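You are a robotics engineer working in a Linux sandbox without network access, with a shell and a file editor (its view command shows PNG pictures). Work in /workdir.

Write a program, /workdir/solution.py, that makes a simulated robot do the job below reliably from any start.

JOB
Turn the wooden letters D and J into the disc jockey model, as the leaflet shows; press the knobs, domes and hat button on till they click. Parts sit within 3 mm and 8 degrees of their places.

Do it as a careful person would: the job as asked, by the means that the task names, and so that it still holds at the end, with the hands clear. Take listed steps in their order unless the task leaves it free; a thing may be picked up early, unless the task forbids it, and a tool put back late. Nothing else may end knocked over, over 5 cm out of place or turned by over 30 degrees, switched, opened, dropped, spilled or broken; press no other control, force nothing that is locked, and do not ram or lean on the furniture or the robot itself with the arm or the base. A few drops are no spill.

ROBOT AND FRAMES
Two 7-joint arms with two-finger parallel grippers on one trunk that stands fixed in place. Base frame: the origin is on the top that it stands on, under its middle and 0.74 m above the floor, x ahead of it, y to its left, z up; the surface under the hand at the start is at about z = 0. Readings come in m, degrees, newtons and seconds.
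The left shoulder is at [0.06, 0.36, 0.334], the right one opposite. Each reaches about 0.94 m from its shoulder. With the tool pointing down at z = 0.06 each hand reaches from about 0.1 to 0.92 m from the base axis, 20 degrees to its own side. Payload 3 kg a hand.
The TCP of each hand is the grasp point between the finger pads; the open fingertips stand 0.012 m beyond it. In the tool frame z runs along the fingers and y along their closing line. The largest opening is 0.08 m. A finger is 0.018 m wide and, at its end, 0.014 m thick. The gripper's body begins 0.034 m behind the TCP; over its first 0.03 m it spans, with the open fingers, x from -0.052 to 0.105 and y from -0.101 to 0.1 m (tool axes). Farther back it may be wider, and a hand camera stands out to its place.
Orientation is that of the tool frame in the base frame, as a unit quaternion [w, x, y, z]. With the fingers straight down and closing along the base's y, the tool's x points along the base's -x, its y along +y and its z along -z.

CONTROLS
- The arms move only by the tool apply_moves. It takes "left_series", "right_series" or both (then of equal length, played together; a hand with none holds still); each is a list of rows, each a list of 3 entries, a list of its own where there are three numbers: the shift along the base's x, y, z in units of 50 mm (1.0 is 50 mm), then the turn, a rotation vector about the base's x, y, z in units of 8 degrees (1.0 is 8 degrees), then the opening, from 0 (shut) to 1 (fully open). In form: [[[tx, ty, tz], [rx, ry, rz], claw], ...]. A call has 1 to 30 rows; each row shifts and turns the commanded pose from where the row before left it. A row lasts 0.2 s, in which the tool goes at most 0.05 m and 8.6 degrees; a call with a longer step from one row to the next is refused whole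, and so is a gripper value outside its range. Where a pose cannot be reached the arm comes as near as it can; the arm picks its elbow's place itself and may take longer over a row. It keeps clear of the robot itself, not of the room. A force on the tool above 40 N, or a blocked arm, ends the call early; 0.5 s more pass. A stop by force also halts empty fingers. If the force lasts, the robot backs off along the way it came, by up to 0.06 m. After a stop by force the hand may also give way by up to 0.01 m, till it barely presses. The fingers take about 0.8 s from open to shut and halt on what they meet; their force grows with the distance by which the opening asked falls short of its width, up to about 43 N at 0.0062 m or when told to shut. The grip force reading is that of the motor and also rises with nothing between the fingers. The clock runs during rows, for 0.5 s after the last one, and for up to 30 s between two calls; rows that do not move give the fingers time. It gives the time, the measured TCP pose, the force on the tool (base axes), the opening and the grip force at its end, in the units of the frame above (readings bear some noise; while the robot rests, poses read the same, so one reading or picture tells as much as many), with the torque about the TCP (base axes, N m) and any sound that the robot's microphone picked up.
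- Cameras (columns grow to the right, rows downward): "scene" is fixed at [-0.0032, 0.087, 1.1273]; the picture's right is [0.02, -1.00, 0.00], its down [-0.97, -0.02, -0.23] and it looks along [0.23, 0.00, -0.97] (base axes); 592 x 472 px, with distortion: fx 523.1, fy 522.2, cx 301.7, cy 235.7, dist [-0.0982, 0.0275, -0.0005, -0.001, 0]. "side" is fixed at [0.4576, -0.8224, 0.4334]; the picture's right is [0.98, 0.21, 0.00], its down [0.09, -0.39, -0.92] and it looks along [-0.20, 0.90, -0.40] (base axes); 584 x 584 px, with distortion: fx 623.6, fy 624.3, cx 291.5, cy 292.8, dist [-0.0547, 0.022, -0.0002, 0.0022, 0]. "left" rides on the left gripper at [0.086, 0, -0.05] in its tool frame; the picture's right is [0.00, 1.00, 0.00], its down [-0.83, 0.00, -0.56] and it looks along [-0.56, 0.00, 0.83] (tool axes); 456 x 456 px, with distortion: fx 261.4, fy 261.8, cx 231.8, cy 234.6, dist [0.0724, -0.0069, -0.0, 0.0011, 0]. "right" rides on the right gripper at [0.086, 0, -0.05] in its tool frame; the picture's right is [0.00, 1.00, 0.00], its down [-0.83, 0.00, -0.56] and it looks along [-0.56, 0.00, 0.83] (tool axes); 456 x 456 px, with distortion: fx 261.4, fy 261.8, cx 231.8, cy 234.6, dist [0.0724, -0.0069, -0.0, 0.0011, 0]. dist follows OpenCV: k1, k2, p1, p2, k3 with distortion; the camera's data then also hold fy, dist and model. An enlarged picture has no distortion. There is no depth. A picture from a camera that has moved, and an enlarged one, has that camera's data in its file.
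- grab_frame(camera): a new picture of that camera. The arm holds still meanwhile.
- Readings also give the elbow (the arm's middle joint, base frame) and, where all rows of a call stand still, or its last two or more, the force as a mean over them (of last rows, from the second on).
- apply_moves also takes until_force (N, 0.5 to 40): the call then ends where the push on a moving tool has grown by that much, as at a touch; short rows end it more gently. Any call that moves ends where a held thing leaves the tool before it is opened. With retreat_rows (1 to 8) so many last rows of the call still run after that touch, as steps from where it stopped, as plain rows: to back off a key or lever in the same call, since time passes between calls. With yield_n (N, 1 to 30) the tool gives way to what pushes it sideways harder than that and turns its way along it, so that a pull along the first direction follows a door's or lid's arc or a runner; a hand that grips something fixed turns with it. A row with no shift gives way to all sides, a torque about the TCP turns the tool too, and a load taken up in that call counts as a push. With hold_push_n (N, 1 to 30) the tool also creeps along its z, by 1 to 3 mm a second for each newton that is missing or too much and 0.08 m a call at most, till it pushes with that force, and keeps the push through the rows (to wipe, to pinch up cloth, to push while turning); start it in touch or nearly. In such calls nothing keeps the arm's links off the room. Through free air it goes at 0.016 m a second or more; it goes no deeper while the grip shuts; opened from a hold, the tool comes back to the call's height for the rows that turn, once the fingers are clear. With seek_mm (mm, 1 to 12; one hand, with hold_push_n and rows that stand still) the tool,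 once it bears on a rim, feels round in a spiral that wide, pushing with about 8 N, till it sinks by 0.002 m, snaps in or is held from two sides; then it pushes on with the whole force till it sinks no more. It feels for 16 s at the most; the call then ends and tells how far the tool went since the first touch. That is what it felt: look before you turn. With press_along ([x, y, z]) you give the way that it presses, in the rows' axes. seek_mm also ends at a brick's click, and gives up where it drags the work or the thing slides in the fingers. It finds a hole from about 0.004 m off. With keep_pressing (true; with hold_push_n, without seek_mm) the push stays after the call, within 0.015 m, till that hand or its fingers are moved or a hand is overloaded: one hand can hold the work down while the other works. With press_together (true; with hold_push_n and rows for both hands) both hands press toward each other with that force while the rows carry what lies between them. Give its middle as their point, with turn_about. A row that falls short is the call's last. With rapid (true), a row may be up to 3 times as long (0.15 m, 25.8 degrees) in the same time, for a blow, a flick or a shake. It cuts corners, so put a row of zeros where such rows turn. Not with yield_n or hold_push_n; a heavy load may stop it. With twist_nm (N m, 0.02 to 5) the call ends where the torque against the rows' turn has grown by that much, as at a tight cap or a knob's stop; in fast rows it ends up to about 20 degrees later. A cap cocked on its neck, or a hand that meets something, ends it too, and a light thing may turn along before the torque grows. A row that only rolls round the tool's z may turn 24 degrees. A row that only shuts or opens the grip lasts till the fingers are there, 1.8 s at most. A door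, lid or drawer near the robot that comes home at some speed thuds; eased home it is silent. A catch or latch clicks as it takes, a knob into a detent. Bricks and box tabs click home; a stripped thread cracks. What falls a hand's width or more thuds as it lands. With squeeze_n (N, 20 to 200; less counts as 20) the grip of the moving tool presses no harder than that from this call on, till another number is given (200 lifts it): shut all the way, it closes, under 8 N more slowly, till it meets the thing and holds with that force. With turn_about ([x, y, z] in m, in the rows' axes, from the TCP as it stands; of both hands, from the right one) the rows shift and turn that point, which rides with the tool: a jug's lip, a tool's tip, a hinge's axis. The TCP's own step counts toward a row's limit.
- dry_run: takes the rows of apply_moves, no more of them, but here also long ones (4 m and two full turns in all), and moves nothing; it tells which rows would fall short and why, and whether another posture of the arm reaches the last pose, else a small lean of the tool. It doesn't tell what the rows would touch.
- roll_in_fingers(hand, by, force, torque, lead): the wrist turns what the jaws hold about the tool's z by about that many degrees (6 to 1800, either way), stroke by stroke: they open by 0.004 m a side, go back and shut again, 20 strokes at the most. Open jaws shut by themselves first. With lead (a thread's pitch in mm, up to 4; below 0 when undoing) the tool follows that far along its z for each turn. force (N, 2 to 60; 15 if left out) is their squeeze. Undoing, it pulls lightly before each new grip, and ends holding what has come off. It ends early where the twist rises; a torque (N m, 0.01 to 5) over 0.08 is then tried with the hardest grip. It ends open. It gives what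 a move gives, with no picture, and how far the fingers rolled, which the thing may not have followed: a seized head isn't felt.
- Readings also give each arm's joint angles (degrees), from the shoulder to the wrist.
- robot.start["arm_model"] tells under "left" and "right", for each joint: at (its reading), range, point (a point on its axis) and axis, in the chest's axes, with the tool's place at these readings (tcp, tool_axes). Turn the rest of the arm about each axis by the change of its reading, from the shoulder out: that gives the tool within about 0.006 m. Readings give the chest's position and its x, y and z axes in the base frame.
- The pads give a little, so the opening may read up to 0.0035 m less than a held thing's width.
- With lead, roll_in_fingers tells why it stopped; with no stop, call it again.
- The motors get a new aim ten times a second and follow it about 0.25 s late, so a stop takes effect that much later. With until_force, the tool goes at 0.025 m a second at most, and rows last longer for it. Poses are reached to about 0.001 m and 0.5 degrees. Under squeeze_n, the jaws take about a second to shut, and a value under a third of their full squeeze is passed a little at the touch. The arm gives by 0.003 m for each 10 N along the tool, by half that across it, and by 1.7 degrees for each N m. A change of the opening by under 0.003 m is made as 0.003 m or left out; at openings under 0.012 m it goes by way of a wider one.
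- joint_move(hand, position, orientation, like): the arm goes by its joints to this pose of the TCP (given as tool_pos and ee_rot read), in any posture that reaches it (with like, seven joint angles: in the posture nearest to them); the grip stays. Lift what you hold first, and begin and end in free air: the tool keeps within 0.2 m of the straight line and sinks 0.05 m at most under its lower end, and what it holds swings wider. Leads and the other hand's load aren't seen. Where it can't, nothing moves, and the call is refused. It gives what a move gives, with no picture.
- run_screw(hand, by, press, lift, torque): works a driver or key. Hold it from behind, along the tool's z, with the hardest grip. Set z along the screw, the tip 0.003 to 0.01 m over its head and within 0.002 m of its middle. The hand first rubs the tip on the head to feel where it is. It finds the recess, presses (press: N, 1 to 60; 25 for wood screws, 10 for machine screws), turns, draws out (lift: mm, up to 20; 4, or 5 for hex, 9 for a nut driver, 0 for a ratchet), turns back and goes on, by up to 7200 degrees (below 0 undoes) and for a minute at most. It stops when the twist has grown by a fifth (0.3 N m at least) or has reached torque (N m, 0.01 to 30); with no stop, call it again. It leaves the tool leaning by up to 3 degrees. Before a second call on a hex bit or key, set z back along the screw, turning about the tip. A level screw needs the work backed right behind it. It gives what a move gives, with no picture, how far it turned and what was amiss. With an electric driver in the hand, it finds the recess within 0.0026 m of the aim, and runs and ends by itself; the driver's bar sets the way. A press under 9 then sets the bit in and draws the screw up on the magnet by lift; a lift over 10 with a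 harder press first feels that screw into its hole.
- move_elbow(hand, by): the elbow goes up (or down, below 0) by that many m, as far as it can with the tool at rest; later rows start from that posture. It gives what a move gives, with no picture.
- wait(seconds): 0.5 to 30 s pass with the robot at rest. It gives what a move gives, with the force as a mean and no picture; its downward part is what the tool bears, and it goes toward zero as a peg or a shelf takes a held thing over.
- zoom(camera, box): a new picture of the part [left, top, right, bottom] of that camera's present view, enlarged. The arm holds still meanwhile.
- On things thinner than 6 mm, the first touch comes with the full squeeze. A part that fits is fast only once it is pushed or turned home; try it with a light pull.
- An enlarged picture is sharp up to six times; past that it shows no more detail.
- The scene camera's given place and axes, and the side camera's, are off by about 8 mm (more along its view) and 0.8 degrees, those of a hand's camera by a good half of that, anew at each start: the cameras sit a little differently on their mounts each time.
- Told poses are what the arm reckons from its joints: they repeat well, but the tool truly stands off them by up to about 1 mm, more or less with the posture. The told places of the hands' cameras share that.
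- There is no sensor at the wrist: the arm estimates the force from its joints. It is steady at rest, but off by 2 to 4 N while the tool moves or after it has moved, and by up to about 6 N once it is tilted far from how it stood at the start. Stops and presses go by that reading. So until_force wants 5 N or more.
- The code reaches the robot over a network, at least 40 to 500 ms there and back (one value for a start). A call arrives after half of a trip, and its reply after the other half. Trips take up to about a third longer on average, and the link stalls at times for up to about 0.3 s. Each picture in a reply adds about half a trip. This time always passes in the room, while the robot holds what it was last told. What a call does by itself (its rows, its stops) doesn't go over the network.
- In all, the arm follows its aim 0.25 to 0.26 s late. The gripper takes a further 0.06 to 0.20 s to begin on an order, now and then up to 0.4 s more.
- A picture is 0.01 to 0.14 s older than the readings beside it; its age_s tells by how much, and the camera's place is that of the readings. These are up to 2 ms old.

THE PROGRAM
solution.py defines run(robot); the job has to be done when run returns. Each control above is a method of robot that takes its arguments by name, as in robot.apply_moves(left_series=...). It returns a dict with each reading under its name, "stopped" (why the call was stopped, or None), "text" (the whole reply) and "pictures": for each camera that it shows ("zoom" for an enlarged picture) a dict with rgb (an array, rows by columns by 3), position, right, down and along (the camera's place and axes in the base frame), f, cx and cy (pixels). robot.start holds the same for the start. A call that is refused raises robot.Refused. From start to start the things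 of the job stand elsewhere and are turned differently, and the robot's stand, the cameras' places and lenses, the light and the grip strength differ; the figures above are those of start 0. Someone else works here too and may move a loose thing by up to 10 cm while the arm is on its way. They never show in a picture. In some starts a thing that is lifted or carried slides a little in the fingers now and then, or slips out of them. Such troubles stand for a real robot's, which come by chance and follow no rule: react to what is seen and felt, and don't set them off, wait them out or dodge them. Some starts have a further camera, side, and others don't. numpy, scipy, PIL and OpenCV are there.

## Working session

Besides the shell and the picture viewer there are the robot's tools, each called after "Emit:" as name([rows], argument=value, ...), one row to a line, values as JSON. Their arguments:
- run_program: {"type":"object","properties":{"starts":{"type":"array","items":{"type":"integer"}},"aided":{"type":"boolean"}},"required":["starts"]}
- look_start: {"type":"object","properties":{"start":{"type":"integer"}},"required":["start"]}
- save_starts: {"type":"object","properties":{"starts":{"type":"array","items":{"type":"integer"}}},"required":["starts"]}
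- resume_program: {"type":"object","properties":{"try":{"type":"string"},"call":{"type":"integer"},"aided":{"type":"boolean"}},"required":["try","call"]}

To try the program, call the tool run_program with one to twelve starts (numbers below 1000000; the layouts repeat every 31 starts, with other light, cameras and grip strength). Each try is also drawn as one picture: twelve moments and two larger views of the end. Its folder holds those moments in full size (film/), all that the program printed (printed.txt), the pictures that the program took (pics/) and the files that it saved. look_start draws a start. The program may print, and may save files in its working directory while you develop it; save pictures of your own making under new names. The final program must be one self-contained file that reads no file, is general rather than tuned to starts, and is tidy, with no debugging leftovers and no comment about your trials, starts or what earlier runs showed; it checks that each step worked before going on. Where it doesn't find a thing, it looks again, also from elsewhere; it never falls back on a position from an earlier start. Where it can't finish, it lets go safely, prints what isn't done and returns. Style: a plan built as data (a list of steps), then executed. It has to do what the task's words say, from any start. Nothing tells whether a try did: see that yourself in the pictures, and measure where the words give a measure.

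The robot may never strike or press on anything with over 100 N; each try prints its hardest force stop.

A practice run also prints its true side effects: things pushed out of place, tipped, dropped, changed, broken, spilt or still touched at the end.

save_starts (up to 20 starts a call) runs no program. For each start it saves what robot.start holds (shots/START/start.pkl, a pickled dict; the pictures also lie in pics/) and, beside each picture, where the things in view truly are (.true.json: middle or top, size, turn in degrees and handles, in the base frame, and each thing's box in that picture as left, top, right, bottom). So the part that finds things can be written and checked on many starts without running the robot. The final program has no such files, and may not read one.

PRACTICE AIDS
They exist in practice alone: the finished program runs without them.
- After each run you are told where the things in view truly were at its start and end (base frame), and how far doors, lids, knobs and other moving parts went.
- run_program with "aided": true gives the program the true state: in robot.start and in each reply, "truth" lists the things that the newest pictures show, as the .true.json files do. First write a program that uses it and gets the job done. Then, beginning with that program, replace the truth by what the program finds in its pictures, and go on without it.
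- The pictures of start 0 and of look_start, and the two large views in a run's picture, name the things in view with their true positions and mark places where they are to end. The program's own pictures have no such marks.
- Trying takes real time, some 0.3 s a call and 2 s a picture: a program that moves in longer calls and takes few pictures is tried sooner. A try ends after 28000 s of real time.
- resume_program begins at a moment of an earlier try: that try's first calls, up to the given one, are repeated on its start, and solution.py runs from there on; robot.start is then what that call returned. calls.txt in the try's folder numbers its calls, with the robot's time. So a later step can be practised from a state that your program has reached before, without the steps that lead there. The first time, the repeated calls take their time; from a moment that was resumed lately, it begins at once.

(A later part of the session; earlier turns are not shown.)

```bash
cd /workdir; cat src/80_work.py; cat dev/hooks.py dev/e7.py dev/e4.py dev/build.sh dev/res.sh dev/off.py
```

```text
# ----------------------------------------------------------------------------
# Taking a part, and leaving it
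# ----------------------------------------------------------------------------

PUSH_FORCE = 18
CLICK_FORCE = 33
OVERTRAVEL = 0.003


class Watch:
    """Follows a group of bodies through the pictures of one approach."""

    def __init__(self, hand, bodies, others, prior, pivot):
        self.hand, self.bodies, self.others, self.prior, self.pivot = hand, bodies, others, prior, pivot
        self.views, self.motion = [], np.eye(4)

    def add(self, view):
        self.views.append(view)
        bodies = [body.moved(self.motion) for body in self.bodies]
        fit = fit_edges([(view, bodies) for view in self.views], self.others, self.prior,
                        WIDE_REACHES if len(self.views) < 3 else WIDE_REACHES[1:], 300, pivot=carry(self.motion, self.pivot))
        self.motion = fit.motion @ self.motion
        say('   watch', diff(frame(pos=self.pivot), self.motion @ frame(pos=self.pivot)), 'share %.2f last %.2f of %.0f' % (fit.share, fit.last_share, fit.support[-1, 1]), 'sd', (np.sqrt(np.diag(fit.covariance))[:3] / MM).round(2))  #D
        keep(view, [body.moved(self.motion) for body in self.bodies], self.others)  #D
        return fit


def without_spin(part, motion):
    """The part after a motion, but not spun about its axis if it is round."""
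    moved = part.moved(motion)
    if part.kind.turns == ROUND:
        moved.pose[:3, :3] = rot_onto(part.pose[:3, 2], moved.pose[:3, 2]) @ part.pose[:3, :3]
    return moved


def see_load(hand, view, expected):
    """Finds how the part sits in the fingers: about as expected, or where it has slid to."""
    part, options = expected.moved(view.tool), []
    for shift, angle, reaches in (((0.6, 0.3, 0.6), (1, 2.5, 1), (2.5,) + FINE_REACHES),
                                  ((5, 0.4, 5), (2, 15, 2), (9, 6) + WIDE_REACHES)):
        fit = fit_edges([(view, [part])], (), spread(shift, angle, view.tool), reaches, 300, 0.05, pivot=view.tool[:3, 3])
        options.append(fit)
    firm, slid = options
    fit = slid if slid.share > firm.share + 0.12 else firm
    hand.load = without_spin(part, fit.motion).moved(inverse(view.tool))
    say('   load', diff(expected.pose, hand.load.pose), 'firm %.2f slid %.2f of %.0f' % (firm.share, slid.share, fit.support[0, 1]), 'alt', diff(expected.pose, inverse(view.tool) @ slid.motion @ part.pose))  #D
    keep(view, [hand.load.moved(view.tool)], [])  #D
    view.riders.append(hand.load.moved(view.tool))
    return fit


def take(cell, move):
    """Picks up a part and lifts it into free air."""
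    hand, lane = move.hand, move.lanes[0]
    say('take', desc(move.part), hand.side, 'cost %.2f' % move.cost, 'w %.0f' % (lane.width / MM), 'lean %.0f/%.0f' % tuple(np.arccos(-l.pose[2, 2]) / DEG for l in move.lanes))  #D
    hand.grip(lane.width + SLACK)
    hand.enter(lane)
    watch = Watch(hand, [lane.part], cell.near(lane.part.centre, without=[move.part]), spread((4, 4, 1.5), (2, 2, 6)),
                  lane.part.centre)
    part = lane.part
    for distance in (STANDOFF, 0, None):
        fit = watch.add(hand.zoom_on(part.cloud, 0.012))
        part = flattened(without_spin(lane.part, watch.motion))
        if distance is not None:
            hand.creep(backed(part.pose @ lane.grasp, distance))
    hand.grip(0)
    miss = inverse(hand.pose) @ part.pose @ lane.grasp
    say('   miss', diff(np.eye(4), miss))  #D
    say('   width %.1f force %.0f' % (hand.opening / MM, hand.reading('grip_force')), hand.reading('contact_force'))  #D
    if not -PAD_GIVE < hand.opening - lane.width < 2 * MM:
        hand.grip(lane.width + SLACK)
        raise Setback('the fingers did not close on the part')
    kept = frame(turn(1, vector_of(miss[:3, :3])[1]), miss[:3, 3] * [1, 0, 1])
    hand.load, hand.load_width = Body(part.kind, kept @ inverse(lane.grasp)), lane.width
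    hand.gripped = hand.load
    cell.loose.remove(move.part)
    hand.trail = [shifted(hand.pose, lane.ways[1][-1][:3, 3] - lane.pose[:3, 3])]
    hand.glide(shifted(hand.pose, 6 * MM * UP), 0.02)
    hand.back_out()
    see_load(hand, hand.zoom_on(hand.load.moved(hand.pose).cloud, 0.012), hand.gripped)


def lane_to(hand, goals, least_gap=LEAST_GAP):
    """The lane along which a hand can leave its load in one of some poses, or None."""
    site = Site(hand, hand.load, goals, Grasps.single(inverse(hand.load.pose), hand.load_width), True, least_gap)
    lanes = best_lanes([site])[1]
    return lanes and lanes[0]


def let_go(hand, lane):
    """Opens the fingers and draws them back; gives the part as it was left."""
    part, hand.load = hand.load.moved(hand.pose), None
    hand.grip(lane.width + SLACK)
    offset = hand.pose[:3, 3] - lane.pose[:3, 3]
    hand.trail = [frame(hand.pose[:3, :3], lane.ways[1][-1][:3, 3] + offset)]
    hand.glide(backed(hand.pose), 0.03)
    return part


def footing(cell, step):
    """The stage and the parts on which a step's part stands, directly or not."""
    names = set(step.after)
    for earlier in PLAN[::-1]:
        if earlier.name in names:
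            names.update(earlier.after)
    return [body for body in cell.model if body.step is None or body.step.name in names]


def level(motion, pivot):
    """A motion without its tilt about a pivot."""
    return nudged(np.eye(4), np.r_[carry(motion, pivot) - pivot, 0, 0, vector_of(motion[:3, :3])[2]], pivot)


def fit_on(cell, hand, step, lane):
    """Lines the load up with its peg, pushes it home and lets go."""
    hand.enter(lane)
    seat, under = lane.part.pose, footing(cell, step)
    watch = Watch(hand, under, [body for body in cell.near(seat[:3, 3]) if body not in under],
                  spread((3, 3, 1.5), (0.3, 0.3, 1.5)), seat[:3, 3])
    depth = step.depth * MM
    for height in (18 * MM, 5 * MM, 1 * MM):
        around = carry(seat, np.array([[0, 0, 0], [0, 0, depth]]))
        view = hand.zoom_on(np.vstack([hand.load.moved(hand.pose).cloud, around]), 0.02)
        see_load(hand, view, hand.gripped)
        watch.add(view)
        seat = level(watch.motion, watch.pivot) @ lane.part.pose
        goal = seat @ inverse(hand.load.pose)
        if hand.pose[2, 3] > goal[2, 3] + depth + height:
            hand.creep(shifted(goal, (depth + height) * UP))
    say('   before push', diff(hand.pose, goal), hand.reading('contact_force'))  #D
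    hand.trail.append(hand.pose)
    stopped = hand.glide(shifted(goal, -0.009 * UP), 0.012, until_force=PUSH_FORCE)
    say('   pushed', str(stopped)[:50], diff(hand.pose, goal), hand.reading('contact_force'), hand.reading('torque'), sounds(cell))  #D
    if step.clicks:
        stopped = hand.glide(shifted(goal, -0.014 * UP), 0.008, until_force=CLICK_FORCE)
        say('   pressed', str(stopped)[:50], diff(hand.pose, goal), hand.reading('contact_force'), sounds(cell))  #D
    if hand.pose[2, 3] > goal[2, 3] + 1.5 * MM:
        raise Setback(f'the {step.name} does not go home')
    let_go(hand, lane)
    motion = level(watch.motion, watch.pivot)
    motion[2, 3] = 0
    for body in cell.model:
        body.move(motion)
    cell.model.append(step.body(cell.model[0]))
    view = hand.zoom_on(cell.model[-1].cloud, 0.02)
    check = Watch(hand, cell.model[-1:], cell.model[:-1], spread(2, 4), cell.model[-1].centre)
    check.add(view)
    hand.back_out()


def set_down(cell, hand, lane):
    """Puts the load down on a free spot."""
    hand.enter(lane)
    see_load(hand, hand.zoom_on(hand.load.moved(hand.pose).cloud, 0.012), hand.gripped)
    goal = lane.part.pose @ inverse(hand.load.pose)
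    hand.creep(shifted(goal, 5 * MM * UP))
    stopped = hand.glide(shifted(goal, -OVERTRAVEL * UP), 0.01, until_force=5)
    say('   set down', str(stopped)[:50], diff(hand.pose, goal), hand.reading('contact_force'))  #D
    part = let_go(hand, lane)
    watch = Watch(hand, [part], cell.near(part.centre), spread((3, 3, 1.5), 5), part.centre)
    watch.add(hand.zoom_on(part.cloud, 0.012))
    cell.loose.append(part.moved(watch.motion))
    hand.back_out()


def carry_out(cell, step):
    for attempt in range(6):
        goals = step.body(cell.model[0]).pose @ step.kind.symmetries
        parts = [part for part in cell.loose if part.kind is step.kind]
        move = min((plan_move(cell, part, goals) for part in parts), key=lambda move: move.cost)
        if move.lanes:
            take(cell, move)
            fit_on(cell, move.hand, step, lane_to(move.hand, goals) or lane_to(move.hand, goals, -1 * MM))
            return True
        move = min((plan_detour(cell, part, goals, LEAST_GAP) for part in parts), key=lambda move: move.cost)
        if not move.lanes:
            return False
        take(cell, move)
        set_down(cell, move.hand, lane_to(move.hand, move.lanes[1].part.pose[None]) or lane_to(move.hand, move.goals, -1 * MM))


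# ---- development hooks
import pickle,time,os,types
np.set_printoptions(suppress=True,linewidth=200,precision=3)
KINDS={k:v for k,v in globals().items() if isinstance(v,Kind)}
KNAME={v:k for k,v in KINDS.items()}
def pack(o):
    if isinstance(o,View): return dict(_='view',raw=o.raw,focal=o.focal,middle=o.middle,told=o.told,riders=pack(o.riders),balls=o.balls,cam=id(o.camera),corr=o.camera.correction,cov=o.camera.covariance,gain=o.camera.gain)
    if isinstance(o,Body): return dict(_='body',kind=KNAME[o.kind],pose=o.pose,step=o.step and o.step.name)
    if isinstance(o,Kind): return dict(_='kind',kind=KNAME[o])
    if isinstance(o,(list,tuple)): return [pack(x) for x in o]
    if isinstance(o,dict): return {k:pack(x) for k,x in o.items()}
    return o
def unbody(o):
    if isinstance(o,list): return [unbody(x) for x in o]
    return o and Body(KINDS[o['kind']],o['pose'],next((s for s in PLAN if s.name==o.get('step')),None))
def dump(name,**kw): pickle.dump(pack(kw),open(name+'.pkl','wb'))
T0=time.time();CALLS=[0];CELL=[]
def say(*a): print('[%4.0f|%4.0f|%d]'%(CELL[0].reply['time'],time.time()-T0,CALLS[0]),*a,flush=True)
def desc(b):
    R=b.pose[:3,:3];return '%s(%.0f,%.0f,%.1f)y%.0f%s'%(KNAME[b.kind][:7],*(b.centre/MM),np.arctan2(R[1,0],R[0,0])/DEG,'' if R[2,2]>.999 else '^%.0f'%(np.arccos(R[2,2])/DEG))
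def diff(a,b,axes=np.eye(3)):
    return '%s mm %s deg'%(((b[:3,3]-a[:3,3])@axes/MM).round(2),(vector_of(b[:3,:3]@a[:3,:3].T)@axes/DEG).round(1))
_init=Cell.__init__
def init(self,robot): _init(self,robot);CELL[:]=[self]
Cell.__init__=init
_call=Cell.call
def call(self,name,**kw):
    CALLS[0]+=1;return _call(self,name,**kw)
Cell.call=call
def checkpoint(c,name):
    if not os.path.exists('start.pkl'): pickle.dump(c.start0 if hasattr(c,'start0') else c.robot.start,open('start.pkl','wb'))
    dump('cp_'+name,calls=CALLS[0],reply={k:v for k,v in c.reply.items() if k!='pictures'},corner=c.corner,doubt=c.doubt,cloth=c.cloth,furniture=c.furniture,model=c.model,loose=c.loose,
         hands=[dict(cam=vars(h.camera),offsets=np.array(h.offsets),asked=h.asked_opening,parked=h.parked,drift=h.drift,load=h.load,width=h.load_width) for h in c.hands])
def restore(robot,path):
    d=pickle.load(open(path,'rb'));st=pickle.load(open(os.path.dirname(path)+'/start.pkl','rb'))
    c=Cell(types.SimpleNamespace(start=st));c.start0=st;CALLS[0]=d['calls']
    if robot: c.robot=robot
    c.reply=d['reply'];c.corner,c.doubt,c.cloth=d['corner'],d['doubt'],d['cloth'];c.furniture,c.model,c.loose=(unbody(d[k]) for k in ('furniture','model','loose'))
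    for h,s in zip(c.hands,d['hands']):
        vars(h.camera).update(s['cam']);h.offsets=list(s['offsets']);h.asked_opening,h.parked,h.drift,h.load,h.load_width=s['asked'],s['parked'],s['drift'],unbody(s['load']),s['width']
    return c
KIT=[s.kind for s in PLAN]
KEPT=[0]
def keep(view,bodies,others):
    im=np.clip(view.rgb,0,255).astype('u1').copy()
    for b in bodies:
        e=visible_edges(view,b,[o for o in list(bodies)+list(others) if o is not b],300)
        for p in view.project(carry(b.pose,e.points(b.shape)))[0]: cv2.circle(im,tuple(np.round(p*8).astype(int)),7,(255,0,0) if b.kind is HEADPHONES else (0,255,255),-1,cv2.LINE_AA,3)
    os.makedirs('ov',exist_ok=True);KEPT[0]+=1
    cv2.imwrite('ov/%04d_%d.jpg'%(CALLS[0],KEPT[0]),im[...,::-1],[1,85])
    pickle.dump(pack(dict(view=view,bodies=list(bodies),others=list(others))),open('ov/%04d_%d.pkl'%(CALLS[0],KEPT[0]),'wb'))
def sounds(c): return [l for l in c.reply['text'].split('\n') if not l.startswith(('left','right','chest','time','stopped'))]
RESUME=open('/workdir/tmp/resume.txt').read().split()
def run(robot):
    c=restore(robot,'/workdir/runs/%s/cp_%s.pkl'%tuple(RESUME[:2]))
    done=[b.step for b in c.model]
    for i,step in enumerate(PLAN):
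        if step in done: continue
        say('==',step.name)
        ok=carry_out(c,step)
        checkpoint(c,'s%d'%i)
        if not ok: say('NO PLAN');break
ALLVIEWS=[]
_snap=Hand.snap
def snap(self,box):
    v=_snap(self,box);ALLVIEWS.append(v);return v
Hand.snap=snap
def run(robot):
    c=Cell(robot); c.first_look()
    for h in c.hands: h.calibrate()
    views=c.survey(); ok=c.find_furniture(views)
    missing=c.take_stock(KIT,views); say(ok,'missing',[KNAME[k] for k in missing],'looks',len(ALLVIEWS)-40)
    dump('stock',views=views,close=ALLVIEWS[40:],calib=ALLVIEWS[:8],loose=c.loose,model=c.model,furniture=c.furniture,cloth=c.cloth,corner=c.corner)
    checkpoint(c,'stock')
#!/bin/bash
# usage: build.sh [extra dev files]  -> /workdir/solution.py ; with no files: the final program (lines ending in #D stripped)
cd /workdir
if [ $# = 0 ]; then cat src/[1-9]*.py | grep -v '#D$' > solution.py; else cat src/[1-9]*.py "$@" > solution.py; fi
python -c "compile(open('/workdir/solution.py').read(),'s','exec')" && wc -l solution.py
#!/bin/bash
# res.sh run_dir checkpoint : prepares a resume and prints the call number
cd /workdir; echo $1 $2 > tmp/resume.txt; dev/build.sh dev/hooks.py dev/e7.py; python -c "import pickle;print('call',pickle.load(open('runs/$1/cp_$2.pkl','rb'))['calls'])"
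"""offline helper: from off import *  (all of src + hooks)"""
import sys;sys.path.insert(0,'/workdir/dev')
import load
from load import *
_s=open('/workdir/dev/hooks.py').read().replace("KINDS={k:v for k,v in globals().items() if isinstance(v,Kind)}","")
exec(_s,vars(load))
from load import *
```

View /workdir/start0/pics/000_scene.png

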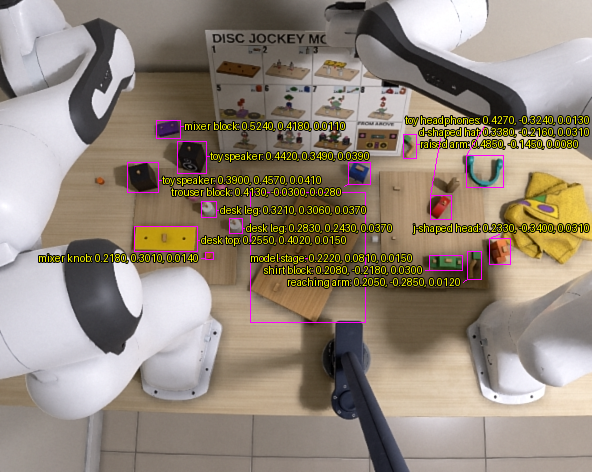

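```bash
cd /workdir; cat dev/load.py dev/top.py tmp/p1.py tmp/t2.py dev/sub.py dev/ovm.py; ls runs | tail -30; tail -60 runs/026_start10/printed.txt
```

```text
import glob,os,pickle,sys
_d=os.path.dirname(os.path.abspath(__file__))
for _f in sorted(glob.glob(_d+'/../src/[1-9]*.py')): exec(compile(open(_f).read(),_f,'exec'))
from mont import *
def start(s): return pickle.load(open(f'{_d}/../shots/{s}/start.pkl','rb'))
def proj(pic,P):
    C=np.array([pic['right'],pic['down'],pic['along']]); X=(np.asarray(P,float)-pic['position'])@C.T
    u=X[...,:2]/X[...,2:]
    if 'dist' in pic:
        k=pic['dist'];r=(u**2).sum(-1,keepdims=True);u=u*(1+k[0]*r+k[1]*r*r)
    return u*[pic['f'],pic.get('fy',pic['f'])]+[pic['cx'],pic['cy']],X[...,2]
def ray(pic,uv):
    u0=(np.asarray(uv,float)-[pic['cx'],pic['cy']])/[pic['f'],pic.get('fy',pic['f'])];u=u0
    if 'dist' in pic:
        k=pic['dist']
        for i in range(10): r=(u**2).sum(-1,keepdims=True);u=u0/(1+k[0]*r+k[1]*r*r)
    return u[...,:1]*pic['right']+u[...,1:]*pic['down']+pic['along']
def tri(obs):
    A=np.zeros((3,3));b=np.zeros(3)
    for pic,uv in obs:
        d=unit(ray(pic,uv));M=np.eye(3)-np.outer(d,d);A+=M;b+=M@pic['position']
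    P=np.linalg.solve(A,b);return P.round(4),[float(norm(proj(pic,P)[0]-uv).round(1)) for pic,uv in obs]
def onz(pic,uv,z=0):
    d=ray(pic,uv);return (pic['position']+d*((z-pic['position'][2])/d[...,2:])).round(4)
def ortho(pic,z=0,res=.002,x=(.85,-.2),y=(1.0,-.9)):
    X,Y=np.meshgrid(np.arange(x[0],x[1],-res),np.arange(y[0],y[1],-res),indexing='ij')
    u,d=proj(pic,np.stack([X,Y,X*0+z],-1));u[d<0]=-9
    return cv2.remap(pic['rgb'],u[...,0].astype('f4'),u[...,1].astype('f4'),cv2.INTER_LINEAR)
def undist(p):
    K=np.array([[p['f'],0,p['cx']],[0,p.get('fy',p['f']),p['cy']],[0,0,1]]);q=dict(p);q['rgb']=cv2.undistort(p['rgb'],K,np.array(p['dist']));q.pop('dist');return q
np.set_printoptions(suppress=True,linewidth=200,precision=3)
def truth(s):
    import json
    T={}
    for cam in ('scene','side','left','right'):
        try:
            for t in json.load(open(f'{_d}/../shots/{s}/pics/000_{cam}.true.json'))['things']:
                if not any(np.allclose(u['centre'],t['centre']) for u in T.get(t['name'],[])): T.setdefault(t['name'],[]).append(t)
        except FileNotFoundError: pass
    return T
KINDS={k:v for k,v in globals().items() if isinstance(v,Kind)}
KNAME={v:k for k,v in KINDS.items()}
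def unpack(o,cams):
    if isinstance(o,dict):
        t=o.get('_')
        if t=='view':
            if o['cam'] not in cams: c=cams[o['cam']]=Camera();c.correction,c.covariance,c.gain=o['corr'],o['cov'],o['gain']
            v=View.__new__(View);v.raw=o['raw'];v.focal=o['focal'];v.middle=o['middle'];v.told=o['told'];v.riders=unpack(o['riders'],cams);v.balls=o['balls'];v.camera=cams[o['cam']];v.size=np.array(v.raw.shape[1::-1]);return v
        if t=='body': return Body(KINDS[o['kind']],o['pose'])
        if t=='kind': return KINDS[o['kind']]
        return {k:unpack(x,cams) for k,x in o.items()}
    if isinstance(o,list): return [unpack(x,cams) for x in o]
    return o
def undump(f,cams=None): return unpack(pickle.load(open(f,'rb')),{} if cams is None else cams)
def overlay(v,bodies,others=(),scale=1,col=(0,255,255),n=300):
    im=cv2.resize(np.clip(v.rgb,0,255).astype('u1'),None,fx=scale,fy=scale,interpolation=cv2.INTER_CUBIC)
    for b in bodies:
        e=visible_edges(v,b,[o for o in list(bodies)+list(others) if o is not b],n)
        for p in v.project(carry(b.pose,e.points(b.shape)))[0]: cv2.circle(im,tuple(np.round(((p+.5)*scale-.5)*8).astype(int)),7*scale,(255,0,0) if b.kind is HEADPHONES else col,-1,cv2.LINE_AA,3)
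    return im
def survey(s,run='009'):
    d=undump(f'{_d}/../runs/{run}_start{s}/survey.pkl');V=d['views']
    if run=='009':
      for cam in (V[0].camera,V[-1].camera):
        W=[]
        for v in V:
            if v.camera is cam:
                for f in v.riders[:2]:
                    p,z=v.project(carry(f.pose,np.array([[11,20,-22],[10,17,-16]])*MM));ok=v.holds(p)
                    if ok.any(): W.append(v.sample(p[ok][:,None],2)[:,0])
        W=np.vstack(W);W=W[W.max(1)<245];w=np.median(W/W.mean(1,keepdims=True),0);cam.gain=(1/w).astype('f4')

    return d
LPAL=np.array([(255,0,0),(255,130,0),(255,255,0),(0,200,0),(0,220,220),(0,0,255),(140,0,220),(255,130,200),(255,255,255),(0,0,0),(120,105,90),(128,128,128),(50,50,50),(60,60,90)],'u1')
TN={'toy speaker':SPEAKER,'desk leg':LEG,'toy record':RECORD,'desk top':DESK,'mixer block':MIXER,'trouser block':TROUSERS,'shirt block':SHIRT,'reaching arm':REACHING_ARM,'raised arm':RAISED_ARM,'j-shaped head':HEAD,'d-shaped hat':HAT,'toy headphones':HEADPHONES,'mixer knob':KNOB,'model stage':STAGE}
def desc(b):
    R=b.pose[:3,:3];return '%s(%.0f,%.0f,%.1f) yaw %.0f up[%.2f %.2f %.2f] low %.1f'%(KNAME[b.kind],*(b.centre/MM),np.arctan2(R[1,0],R[0,0])/DEG,*R[2],b.cloud[:,2].min()/MM)
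def crop_overlay(v,bodies,c,r,others=(),size=200):
    p,z=v.project(c);h=r*v.focal[0]/z;k=size/(2*h);M=np.array([[k,0,size/2-k*p[0]],[0,k,size/2-k*p[1]]]);im=cv2.warpAffine(np.clip(v.rgb,0,255).astype('u1'),M,(size,size),flags=cv2.INTER_AREA if k<1 else cv2.INTER_CUBIC)
    for b in bodies:
        e=visible_edges(v,b,others,200 if b.shape.radius<.1 else 3000)
        for q in v.project(carry(b.pose,e.points(b.shape)))[0]: cv2.circle(im,tuple(np.round((q*k+M[:,2])*8).astype(int)),6,(255,0,0) if b.kind is HEADPHONES else (0,255,255),-1,cv2.LINE_AA,3)
    return im
from load import *
def topview(c,centre,r=.16,size=640,extra=()):
    im=np.full((size,size,3),200,'u1');k=size/2/r
    def px(P): return np.c_[size/2-(P[:,1]-centre[1])*k,size/2-(P[:,0]-centre[0])*k].astype(int)
    L=[(c.cloth,(200,200,0))]+[(b.cloud,tuple(map(int,LPAL[b.kind.colour]))) for b in c.bodies]+[(b.cloud,(255,0,255)) for b in extra]
    for P,col in L:
        P=P[np.argsort(P[:,2])]
        for p,z in zip(px(P),P[:,2]): cv2.circle(im,tuple(map(int,p)),1+int(z>.03),col,-1)
    return im
def ortho_view(views,centre,r=.16,size=640,z=0.01):
    g=(np.arange(size)-size/2)*2*r/size;P=np.stack(np.broadcast_arrays(centre[0]-g[:,None],centre[1]-g[None],z),-1)
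    out=np.zeros((size,size,3));best=np.full((size,size),9.)
    for v in views:
        p,d=v.project(P);ok=v.holds(p)&(d>0);s=np.where(ok,angle_between(v.eye-P,UP),9);m=s<best;out[m]=v.sample(p)[m];best[m]=s[m]
    return np.clip(out,0,255).astype('u1')
import sys;sys.path.insert(0,'dev')
from offl import *
def lean(p): return np.arccos(np.clip(-p[2,2],-1,1))/DEG
def stock(s):
    d=undump(sorted(glob.glob(f'runs/*_start{s}/stock.pkl'))[-1]);c=offcell(s,d);c.loose,c.model,c.furniture,c.cloth=d['loose'],d['model'],d['furniture'],d['cloth'];c.doubt=.012
    return c
def show(m): return 'none' if not m.lanes else '%s %.2f w%.0f lean %.0f/%.0f'%(m.hand.side[0],m.cost,m.lanes[0].width/MM,*(lean(l.pose) for l in m.lanes))
if __name__=='__main__':
  for a in sys.argv[1:]:
    s=int(a);c=stock(s);T0=time.time();out=[]
    for st in PLAN:
        goal=st.body(c.model[0]);P=[b for b in c.loose if b.kind is st.kind];goals=goal.pose@st.kind.symmetries
        if P:
            t0=time.time();M=[plan_move(c,p,goals) for p in P];m=min(M,key=lambda m:m.cost);part=m.part or P[0];txt=show(m)
            if not m.lanes:
                m=plan_detour(c,part,goals,LEAST_GAP);txt+=' detour '+show(m)
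                if m.lanes: txt+=' '+desc(m.lanes[1].part)+' then '+show(plan_move(c,part,goals,lying=m.lanes[1].part.pose))
            if m.cost>2.2 or 'none' in txt or len(sys.argv)==2: out.append('  %-14s tilt %3.0f %s  %.1fs'%(st.name,np.arccos(part.pose[2,2])/DEG,txt,time.time()-t0))
            c.loose.remove(part)
        c.model.append(goal)
    print('layout',s,'%.0fs'%(time.time()-T0));print('\n'.join(out),flush=True)
import sys;sys.path.insert(0,'dev');sys.path.insert(0,'tmp')
from top import *
import p1
ims=[]
for a in sys.argv[1:]:
    s,k=a.split(':');c=p1.stock(int(s));d=undump(sorted(glob.glob(f'runs/*_start{s}/stock.pkl'))[-1]);b=[b for b in c.loose if p1.KNAME[b.kind]==k][0]
    ims+=[topview(c,b.centre,size=480),ortho_view(d['views'],b.centre,size=480)]
mont(ims,'tmp/a.png',4)
def sub(f,a,b):
    s=open(f).read();assert s.count(a)==1,(f,a,s.count(a));open(f,'w').write(s.replace(a,b))
def between_(f,a,b,new):
    s=open(f).read();i=s.index(a);j=s.index(b,i) if b else len(s);open(f,'w').write(s[:i]+new+s[j:])
"""python dev/ovm.py run_dir first last [cols] [size] -> tmp/a.png"""
import sys,glob,os;sys.path.insert(0,'/workdir/dev')
from mont import *
d,a,b=sys.argv[1],int(sys.argv[2]),int(sys.argv[3]);cols=int(sys.argv[4]) if len(sys.argv)>4 else 4;size=int(sys.argv[5]) if len(sys.argv)>5 else 380
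fs=sorted([f for f in glob.glob(f'/workdir/runs/{d}/ov/*.jpg') if a<=int(os.path.basename(f)[:4])<=b],key=lambda f:int(f.split('_')[-1][:-4]))
mont([lab(cv2.resize(cv2.imread(f)[...,::-1],(size,size),interpolation=cv2.INTER_AREA),os.path.basename(f)[:-4]) for f in fs],'/workdir/tmp/a.png',min(cols,len(fs)))
011_start12
011_start13
011_start14
011_start21
011_start27
011_start3
011_start7
011_start8
012_start0
012_start1
012_start10
012_start11
012_start2
012_start5
012_start6
012_start9
013_start10
014_start10
015_start10
016_start10
017_start10
018_start10
019_start10
020_start10
021_start10
022_start10
023_start10
024_start10
025_start10
026_start10
[ 533| 339|322]    watch [-0.44 -0.13 -0.07] mm [-0.4  0.  -0.1] deg share 0.98 last 0.97 of 248 sd [0.18 0.19 0.19]
[ 535| 341|323]    miss [-0.35  0.46  0.11] mm [-0.2  0.1 -0.2] deg
[ 535| 341|323]    width 37.4 force 26 [ 0.4 -1.5 -0.8]
[ 539| 346|326]    load [0.27 0.16 0.21] mm [-0.2  0.4 -0.1] deg firm 0.99 slid 0.99 of 228 alt [0.26 0.17 0.22] mm [-0.3  0.4 -0.1] deg
[ 542| 352|330]    load [0.36 0.09 0.15] mm [-0.2  0.3  0. ] deg firm 0.98 slid 0.98 of 227 alt [0.37 0.09 0.15] mm [-0.2  0.4  0. ] deg
[ 542| 352|330]    watch [-0.19 -0.01 -0.18] mm [-0.1  0.   0.2] deg share 0.84 last 0.84 of 266 sd [0.45 0.4  0.49]
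[ 546| 357|332]    load [0.35 0.07 0.15] mm [-0.2  0.4  0. ] deg firm 0.95 slid 0.96 of 228 alt [0.35 0.07 0.15] mm [-0.2  0.3  0.1] deg
[ 546| 357|332]    watch [-0.22 -0.05  0.  ] mm [-0.2  0.   0.2] deg share 0.87 last 0.91 of 39 sd [0.26 0.35 0.43]
[ 548| 359|334]    load [0.32 0.08 0.11] mm [-0.2  0.3  0.1] deg firm 0.97 slid 0.96 of 228 alt [0.33 0.08 0.1 ] mm [-0.2  0.3  0.1] deg
[ 548| 359|334]    watch [-0.31 -0.04  0.14] mm [-0.3 -0.   0.2] deg share 0.88 last 0.83 of 10 sd [0.22 0.34 0.42]
[ 549| 360|335]    before push [  0.22  -0.11 -10.71] mm [ 0.4  0.1 -0.3] deg [-0.3  0.1  0.1]
[ 551| 366|336]    pushed stopped in row 9 (right hand): the force on the to [ 0.32 -0.01 -0.91] mm [-0.2  0.1 -0.3] deg [ 0.8 -0.4 -0.3] [0.12 0.26 0.04] ['stops so far: 2, the hardest at 48 N']
[ 555| 370|339]    watch [-0.23 -0.09  0.82] mm [-0.1 -0.1 -0.1] deg share 0.99 last 0.99 of 251 sd [0.3  0.33 0.34]
[ 556| 371|340] == shirt
[ 556| 377|340] take SHIRT(249,-240,29.4)y-94 left cost 1.07 w 72 lean 0/0
[ 576| 389|346]    dry every row is in reach 0.33125944895580045 [-1.3   0.53  0.04 -1.92 -0.02  2.45 -1.18]
[ 576| 389|347]    watch [-0.71  0.14  0.15] mm [0.  0.2 0. ] deg share 0.96 last 0.96 of 402 sd [0.33 0.3  0.37]
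[ 579| 391|349]    watch [-0.69 -0.02  0.17] mm [0.  0.2 0. ] deg share 0.97 last 0.98 of 350 sd [0.23 0.22 0.25]
[ 582| 394|351]    watch [-0.69  0.05  0.22] mm [0.  0.2 0. ] deg share 0.97 last 0.96 of 312 sd [0.19 0.18 0.19]
[ 584| 395|352]    miss [-0.18 -1.18 -0.19] mm [ 0.  0. -0.] deg
[ 584| 395|352]    width 71.2 force 26 [-1.   1.3  2.8]
[ 589| 401|355]    load [ 0.27 -0.03 -0.13] mm [ 0.1  0.5 -0. ] deg firm 0.97 slid 0.97 of 304 alt [ 0.28 -0.03 -0.14] mm [ 0.1  0.5 -0. ] deg
[ 592| 407|358]    load [ 0.24 -0.01  2.27] mm [0.2 0.3 0.1] deg firm 0.95 slid 0.94 of 312 alt [ 0.19 -0.    2.42] mm [0.2 0.5 0. ] deg
[ 592| 407|358]    watch [-0.25 -0.49  0.11] mm [ 0.1  0.  -0. ] deg share 0.94 last 0.94 of 527 sd [0.33 0.43 0.53]
[ 594| 410|360]    load [ 0.27 -0.02  2.29] mm [0.2 0.4 0.1] deg firm 0.95 slid 0.95 of 312 alt [ 0.19 -0.03  2.46] mm [0.2 0.6 0.1] deg
[ 594| 410|360]    watch [-0.36 -0.51  0.14] mm [ 0.2  0.  -0. ] deg share 0.93 last 0.91 of 341 sd [0.23 0.32 0.37]
[ 596| 412|362]    load [ 0.39 -0.02  2.29] mm [0.2 0.5 0. ] deg firm 0.96 slid 0.96 of 312 alt [ 0.33 -0.02  2.41] mm [0.2 0.7 0. ] deg
[ 596| 412|362]    watch [-0.36 -0.74 -0.03] mm [ 0.3 -0.   0. ] deg share 0.92 last 0.87 of 212 sd [0.18 0.26 0.3 ]
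[ 598| 414|363]    before push [  0.03  -0.13 -11.05] mm [ 0.3  0.1 -0. ] deg [0.2 1.2 2. ]
[ 600| 423|364]    pushed stopped in row 9 (left hand): the force on the too [-0.07 -0.03 -1.25] mm [ 0.1  0.1 -0. ] deg [-0.3  1.1  4. ] [-0.05 -0.04  0.13] ['stops so far: 2, the hardest at 48 N']
[ 603| 427|367]    watch [0.37 0.23 0.86] mm [-0.3 -0.  -0.2] deg share 0.98 last 0.98 of 346 sd [0.3  0.34 0.34]
[ 605| 428|368] == reaching arm
[ 605| 431|368] take REACHIN(270,-350,11.5)y114 left cost 1.47 w 16 lean 15/15
[ 615| 441|374]    watch [-0.87 -0.29 -0.27] mm [-0.   0.1  0.3] deg share 0.98 last 0.98 of 120 sd [0.41 0.34 0.56]
[ 619| 443|376]    watch [-0.85 -0.25 -0.19] mm [0.1 0.2 0.2] deg share 0.98 last 0.97 of 114 sd [0.29 0.24 0.34]
[ 622| 445|378]    watch [-0.72 -0.16  0.08] mm [0.1 0.  0.3] deg share 0.98 last 0.99 of 107 sd [0.22 0.19 0.22]
[ 623| 446|379]    miss [-0.16  0.03 -0.34] mm [0.1 0.  0. ] deg
[ 623| 446|379]    width 15.4 force 26 [-1.2  0.7  3. ]
[ 627| 452|382]    load [ 0.01  0.03 -0.41] mm [-0.1 -0.1 -0. ] deg firm 0.99 slid 0.99 of 99 alt [ 0.08  0.06 -0.46] mm [-0.1 -0.1 -0.1] deg
[ 634| 461|386]    load [-0.09  0.03 -0.45] mm [-0.2 -0.5  0.2] deg firm 1.00 slid 1.00 of 99 alt [-0.06  0.04 -0.48] mm [-0.3 -0.5  0.2] deg
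[ 642| 470|388]    set down stopped in row 5 (left hand): the force on the too [-0.49  0.22  0.06] mm [ 0.2 -0.  -0. ] deg [-0.9  1.1  2.7]
[ 645| 473|391]    watch [0.21 0.02 0.09] mm [ 0.1 -0.   0. ] deg share 1.00 last 1.00 of 113 sd [0.32 0.4  0.4 ]
[ 647| 475|392] take REACHIN(384,485,6.7)y150 left cost 1.52 w 10 lean 0/0
[ 654| 479|396]    watch [-0.18 -0.15  0.09] mm [-0.1  0.1 -0.2] deg share 0.98 last 0.98 of 135 sd [0.35 0.31 0.49]
[ 657| 482|398]    watch [-0.16 -0.07  0.2 ] mm [-0.1  0.2 -0.2] deg share 0.97 last 0.97 of 131 sd [0.25 0.22 0.3 ]
[ 660| 484|400]    watch [-0.22 -0.11  0.26] mm [-0.1  0.2 -0.2] deg share 0.98 last 0.98 of 114 sd [0.2  0.18 0.22]
[ 662| 485|401]    miss [ 0.53 -0.4  -0.64] mm [ 0.2 -0.  -0.2] deg
[ 662| 485|401]    width 9.4 force 26 [-0.9  1.   2.8]
[ 665| 490|404]    load [ 0.52  0.82 -0.17] mm [0.7 0.  2.8] deg firm 0.99 slid 1.00 of 101 alt [ 0.61  0.81 -0.21] mm [0.9 0.2 3.1] deg
[ 669| 496|407]    load [ 0.81  0.36 -0.21] mm [2.8 0.3 2.5] deg firm 0.85 slid 0.99 of 100 alt [ 0.81  0.36 -0.21] mm [2.8 0.3 2.5] deg
[ 669| 496|407]    watch [0.4  0.28 0.79] mm [-0.1  0.1 -0.1] deg share 0.91 last 0.91 of 444 sd [0.31 0.35 0.42]
[ 671| 499|409]    load [ 0.65  0.41 -0.11] mm [2.  0.1 1.9] deg firm 0.90 slid 0.99 of 100 alt [ 0.81  0.35 -0.22] mm [2.8 0.2 2.3] deg
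[ 671| 499|409]    watch [0.4  0.11 1.16] mm [-0.1  0.3 -0. ] deg share 0.90 last 0.87 of 392 sd [0.22 0.25 0.28]
[ 673| 501|411]    load [ 0.64  0.4  -0.11] mm [ 2.2 -0.2  2.2] deg firm 0.88 slid 0.90 of 101 alt [ 0.74  0.35 -0.22] mm [ 2.9 -0.4  2.7] deg
[ 673| 501|411]    watch [0.34 0.08 1.23] mm [-0.   0.3  0. ] deg share 0.90 last 0.94 of 234 sd [0.18 0.2  0.22]
[ 675| 503|412]    before push [  0.73  -0.08 -10.33] mm [-0.1 -0.1  0.1] deg [-0.7 -0.4  3.2]
[ 677| 509|413]    pushed None [-2.97  0.63  2.37] mm [0.7 0.3 0.1] deg [ 1.5  2.8 16.2] [-0.15  0.05  0.13] ['stops so far: 2, the hardest at 48 N']
[ 681| 516|416]    watch [-0.05 -0.47  0.01] mm [-4.4 -0.1 -1.1] deg share 0.99 last 0.99 of 98 sd [0.34 0.38 0.41]
[ 682| 517|417] == raised arm
[ 682| 521|417] NO PLAN
```

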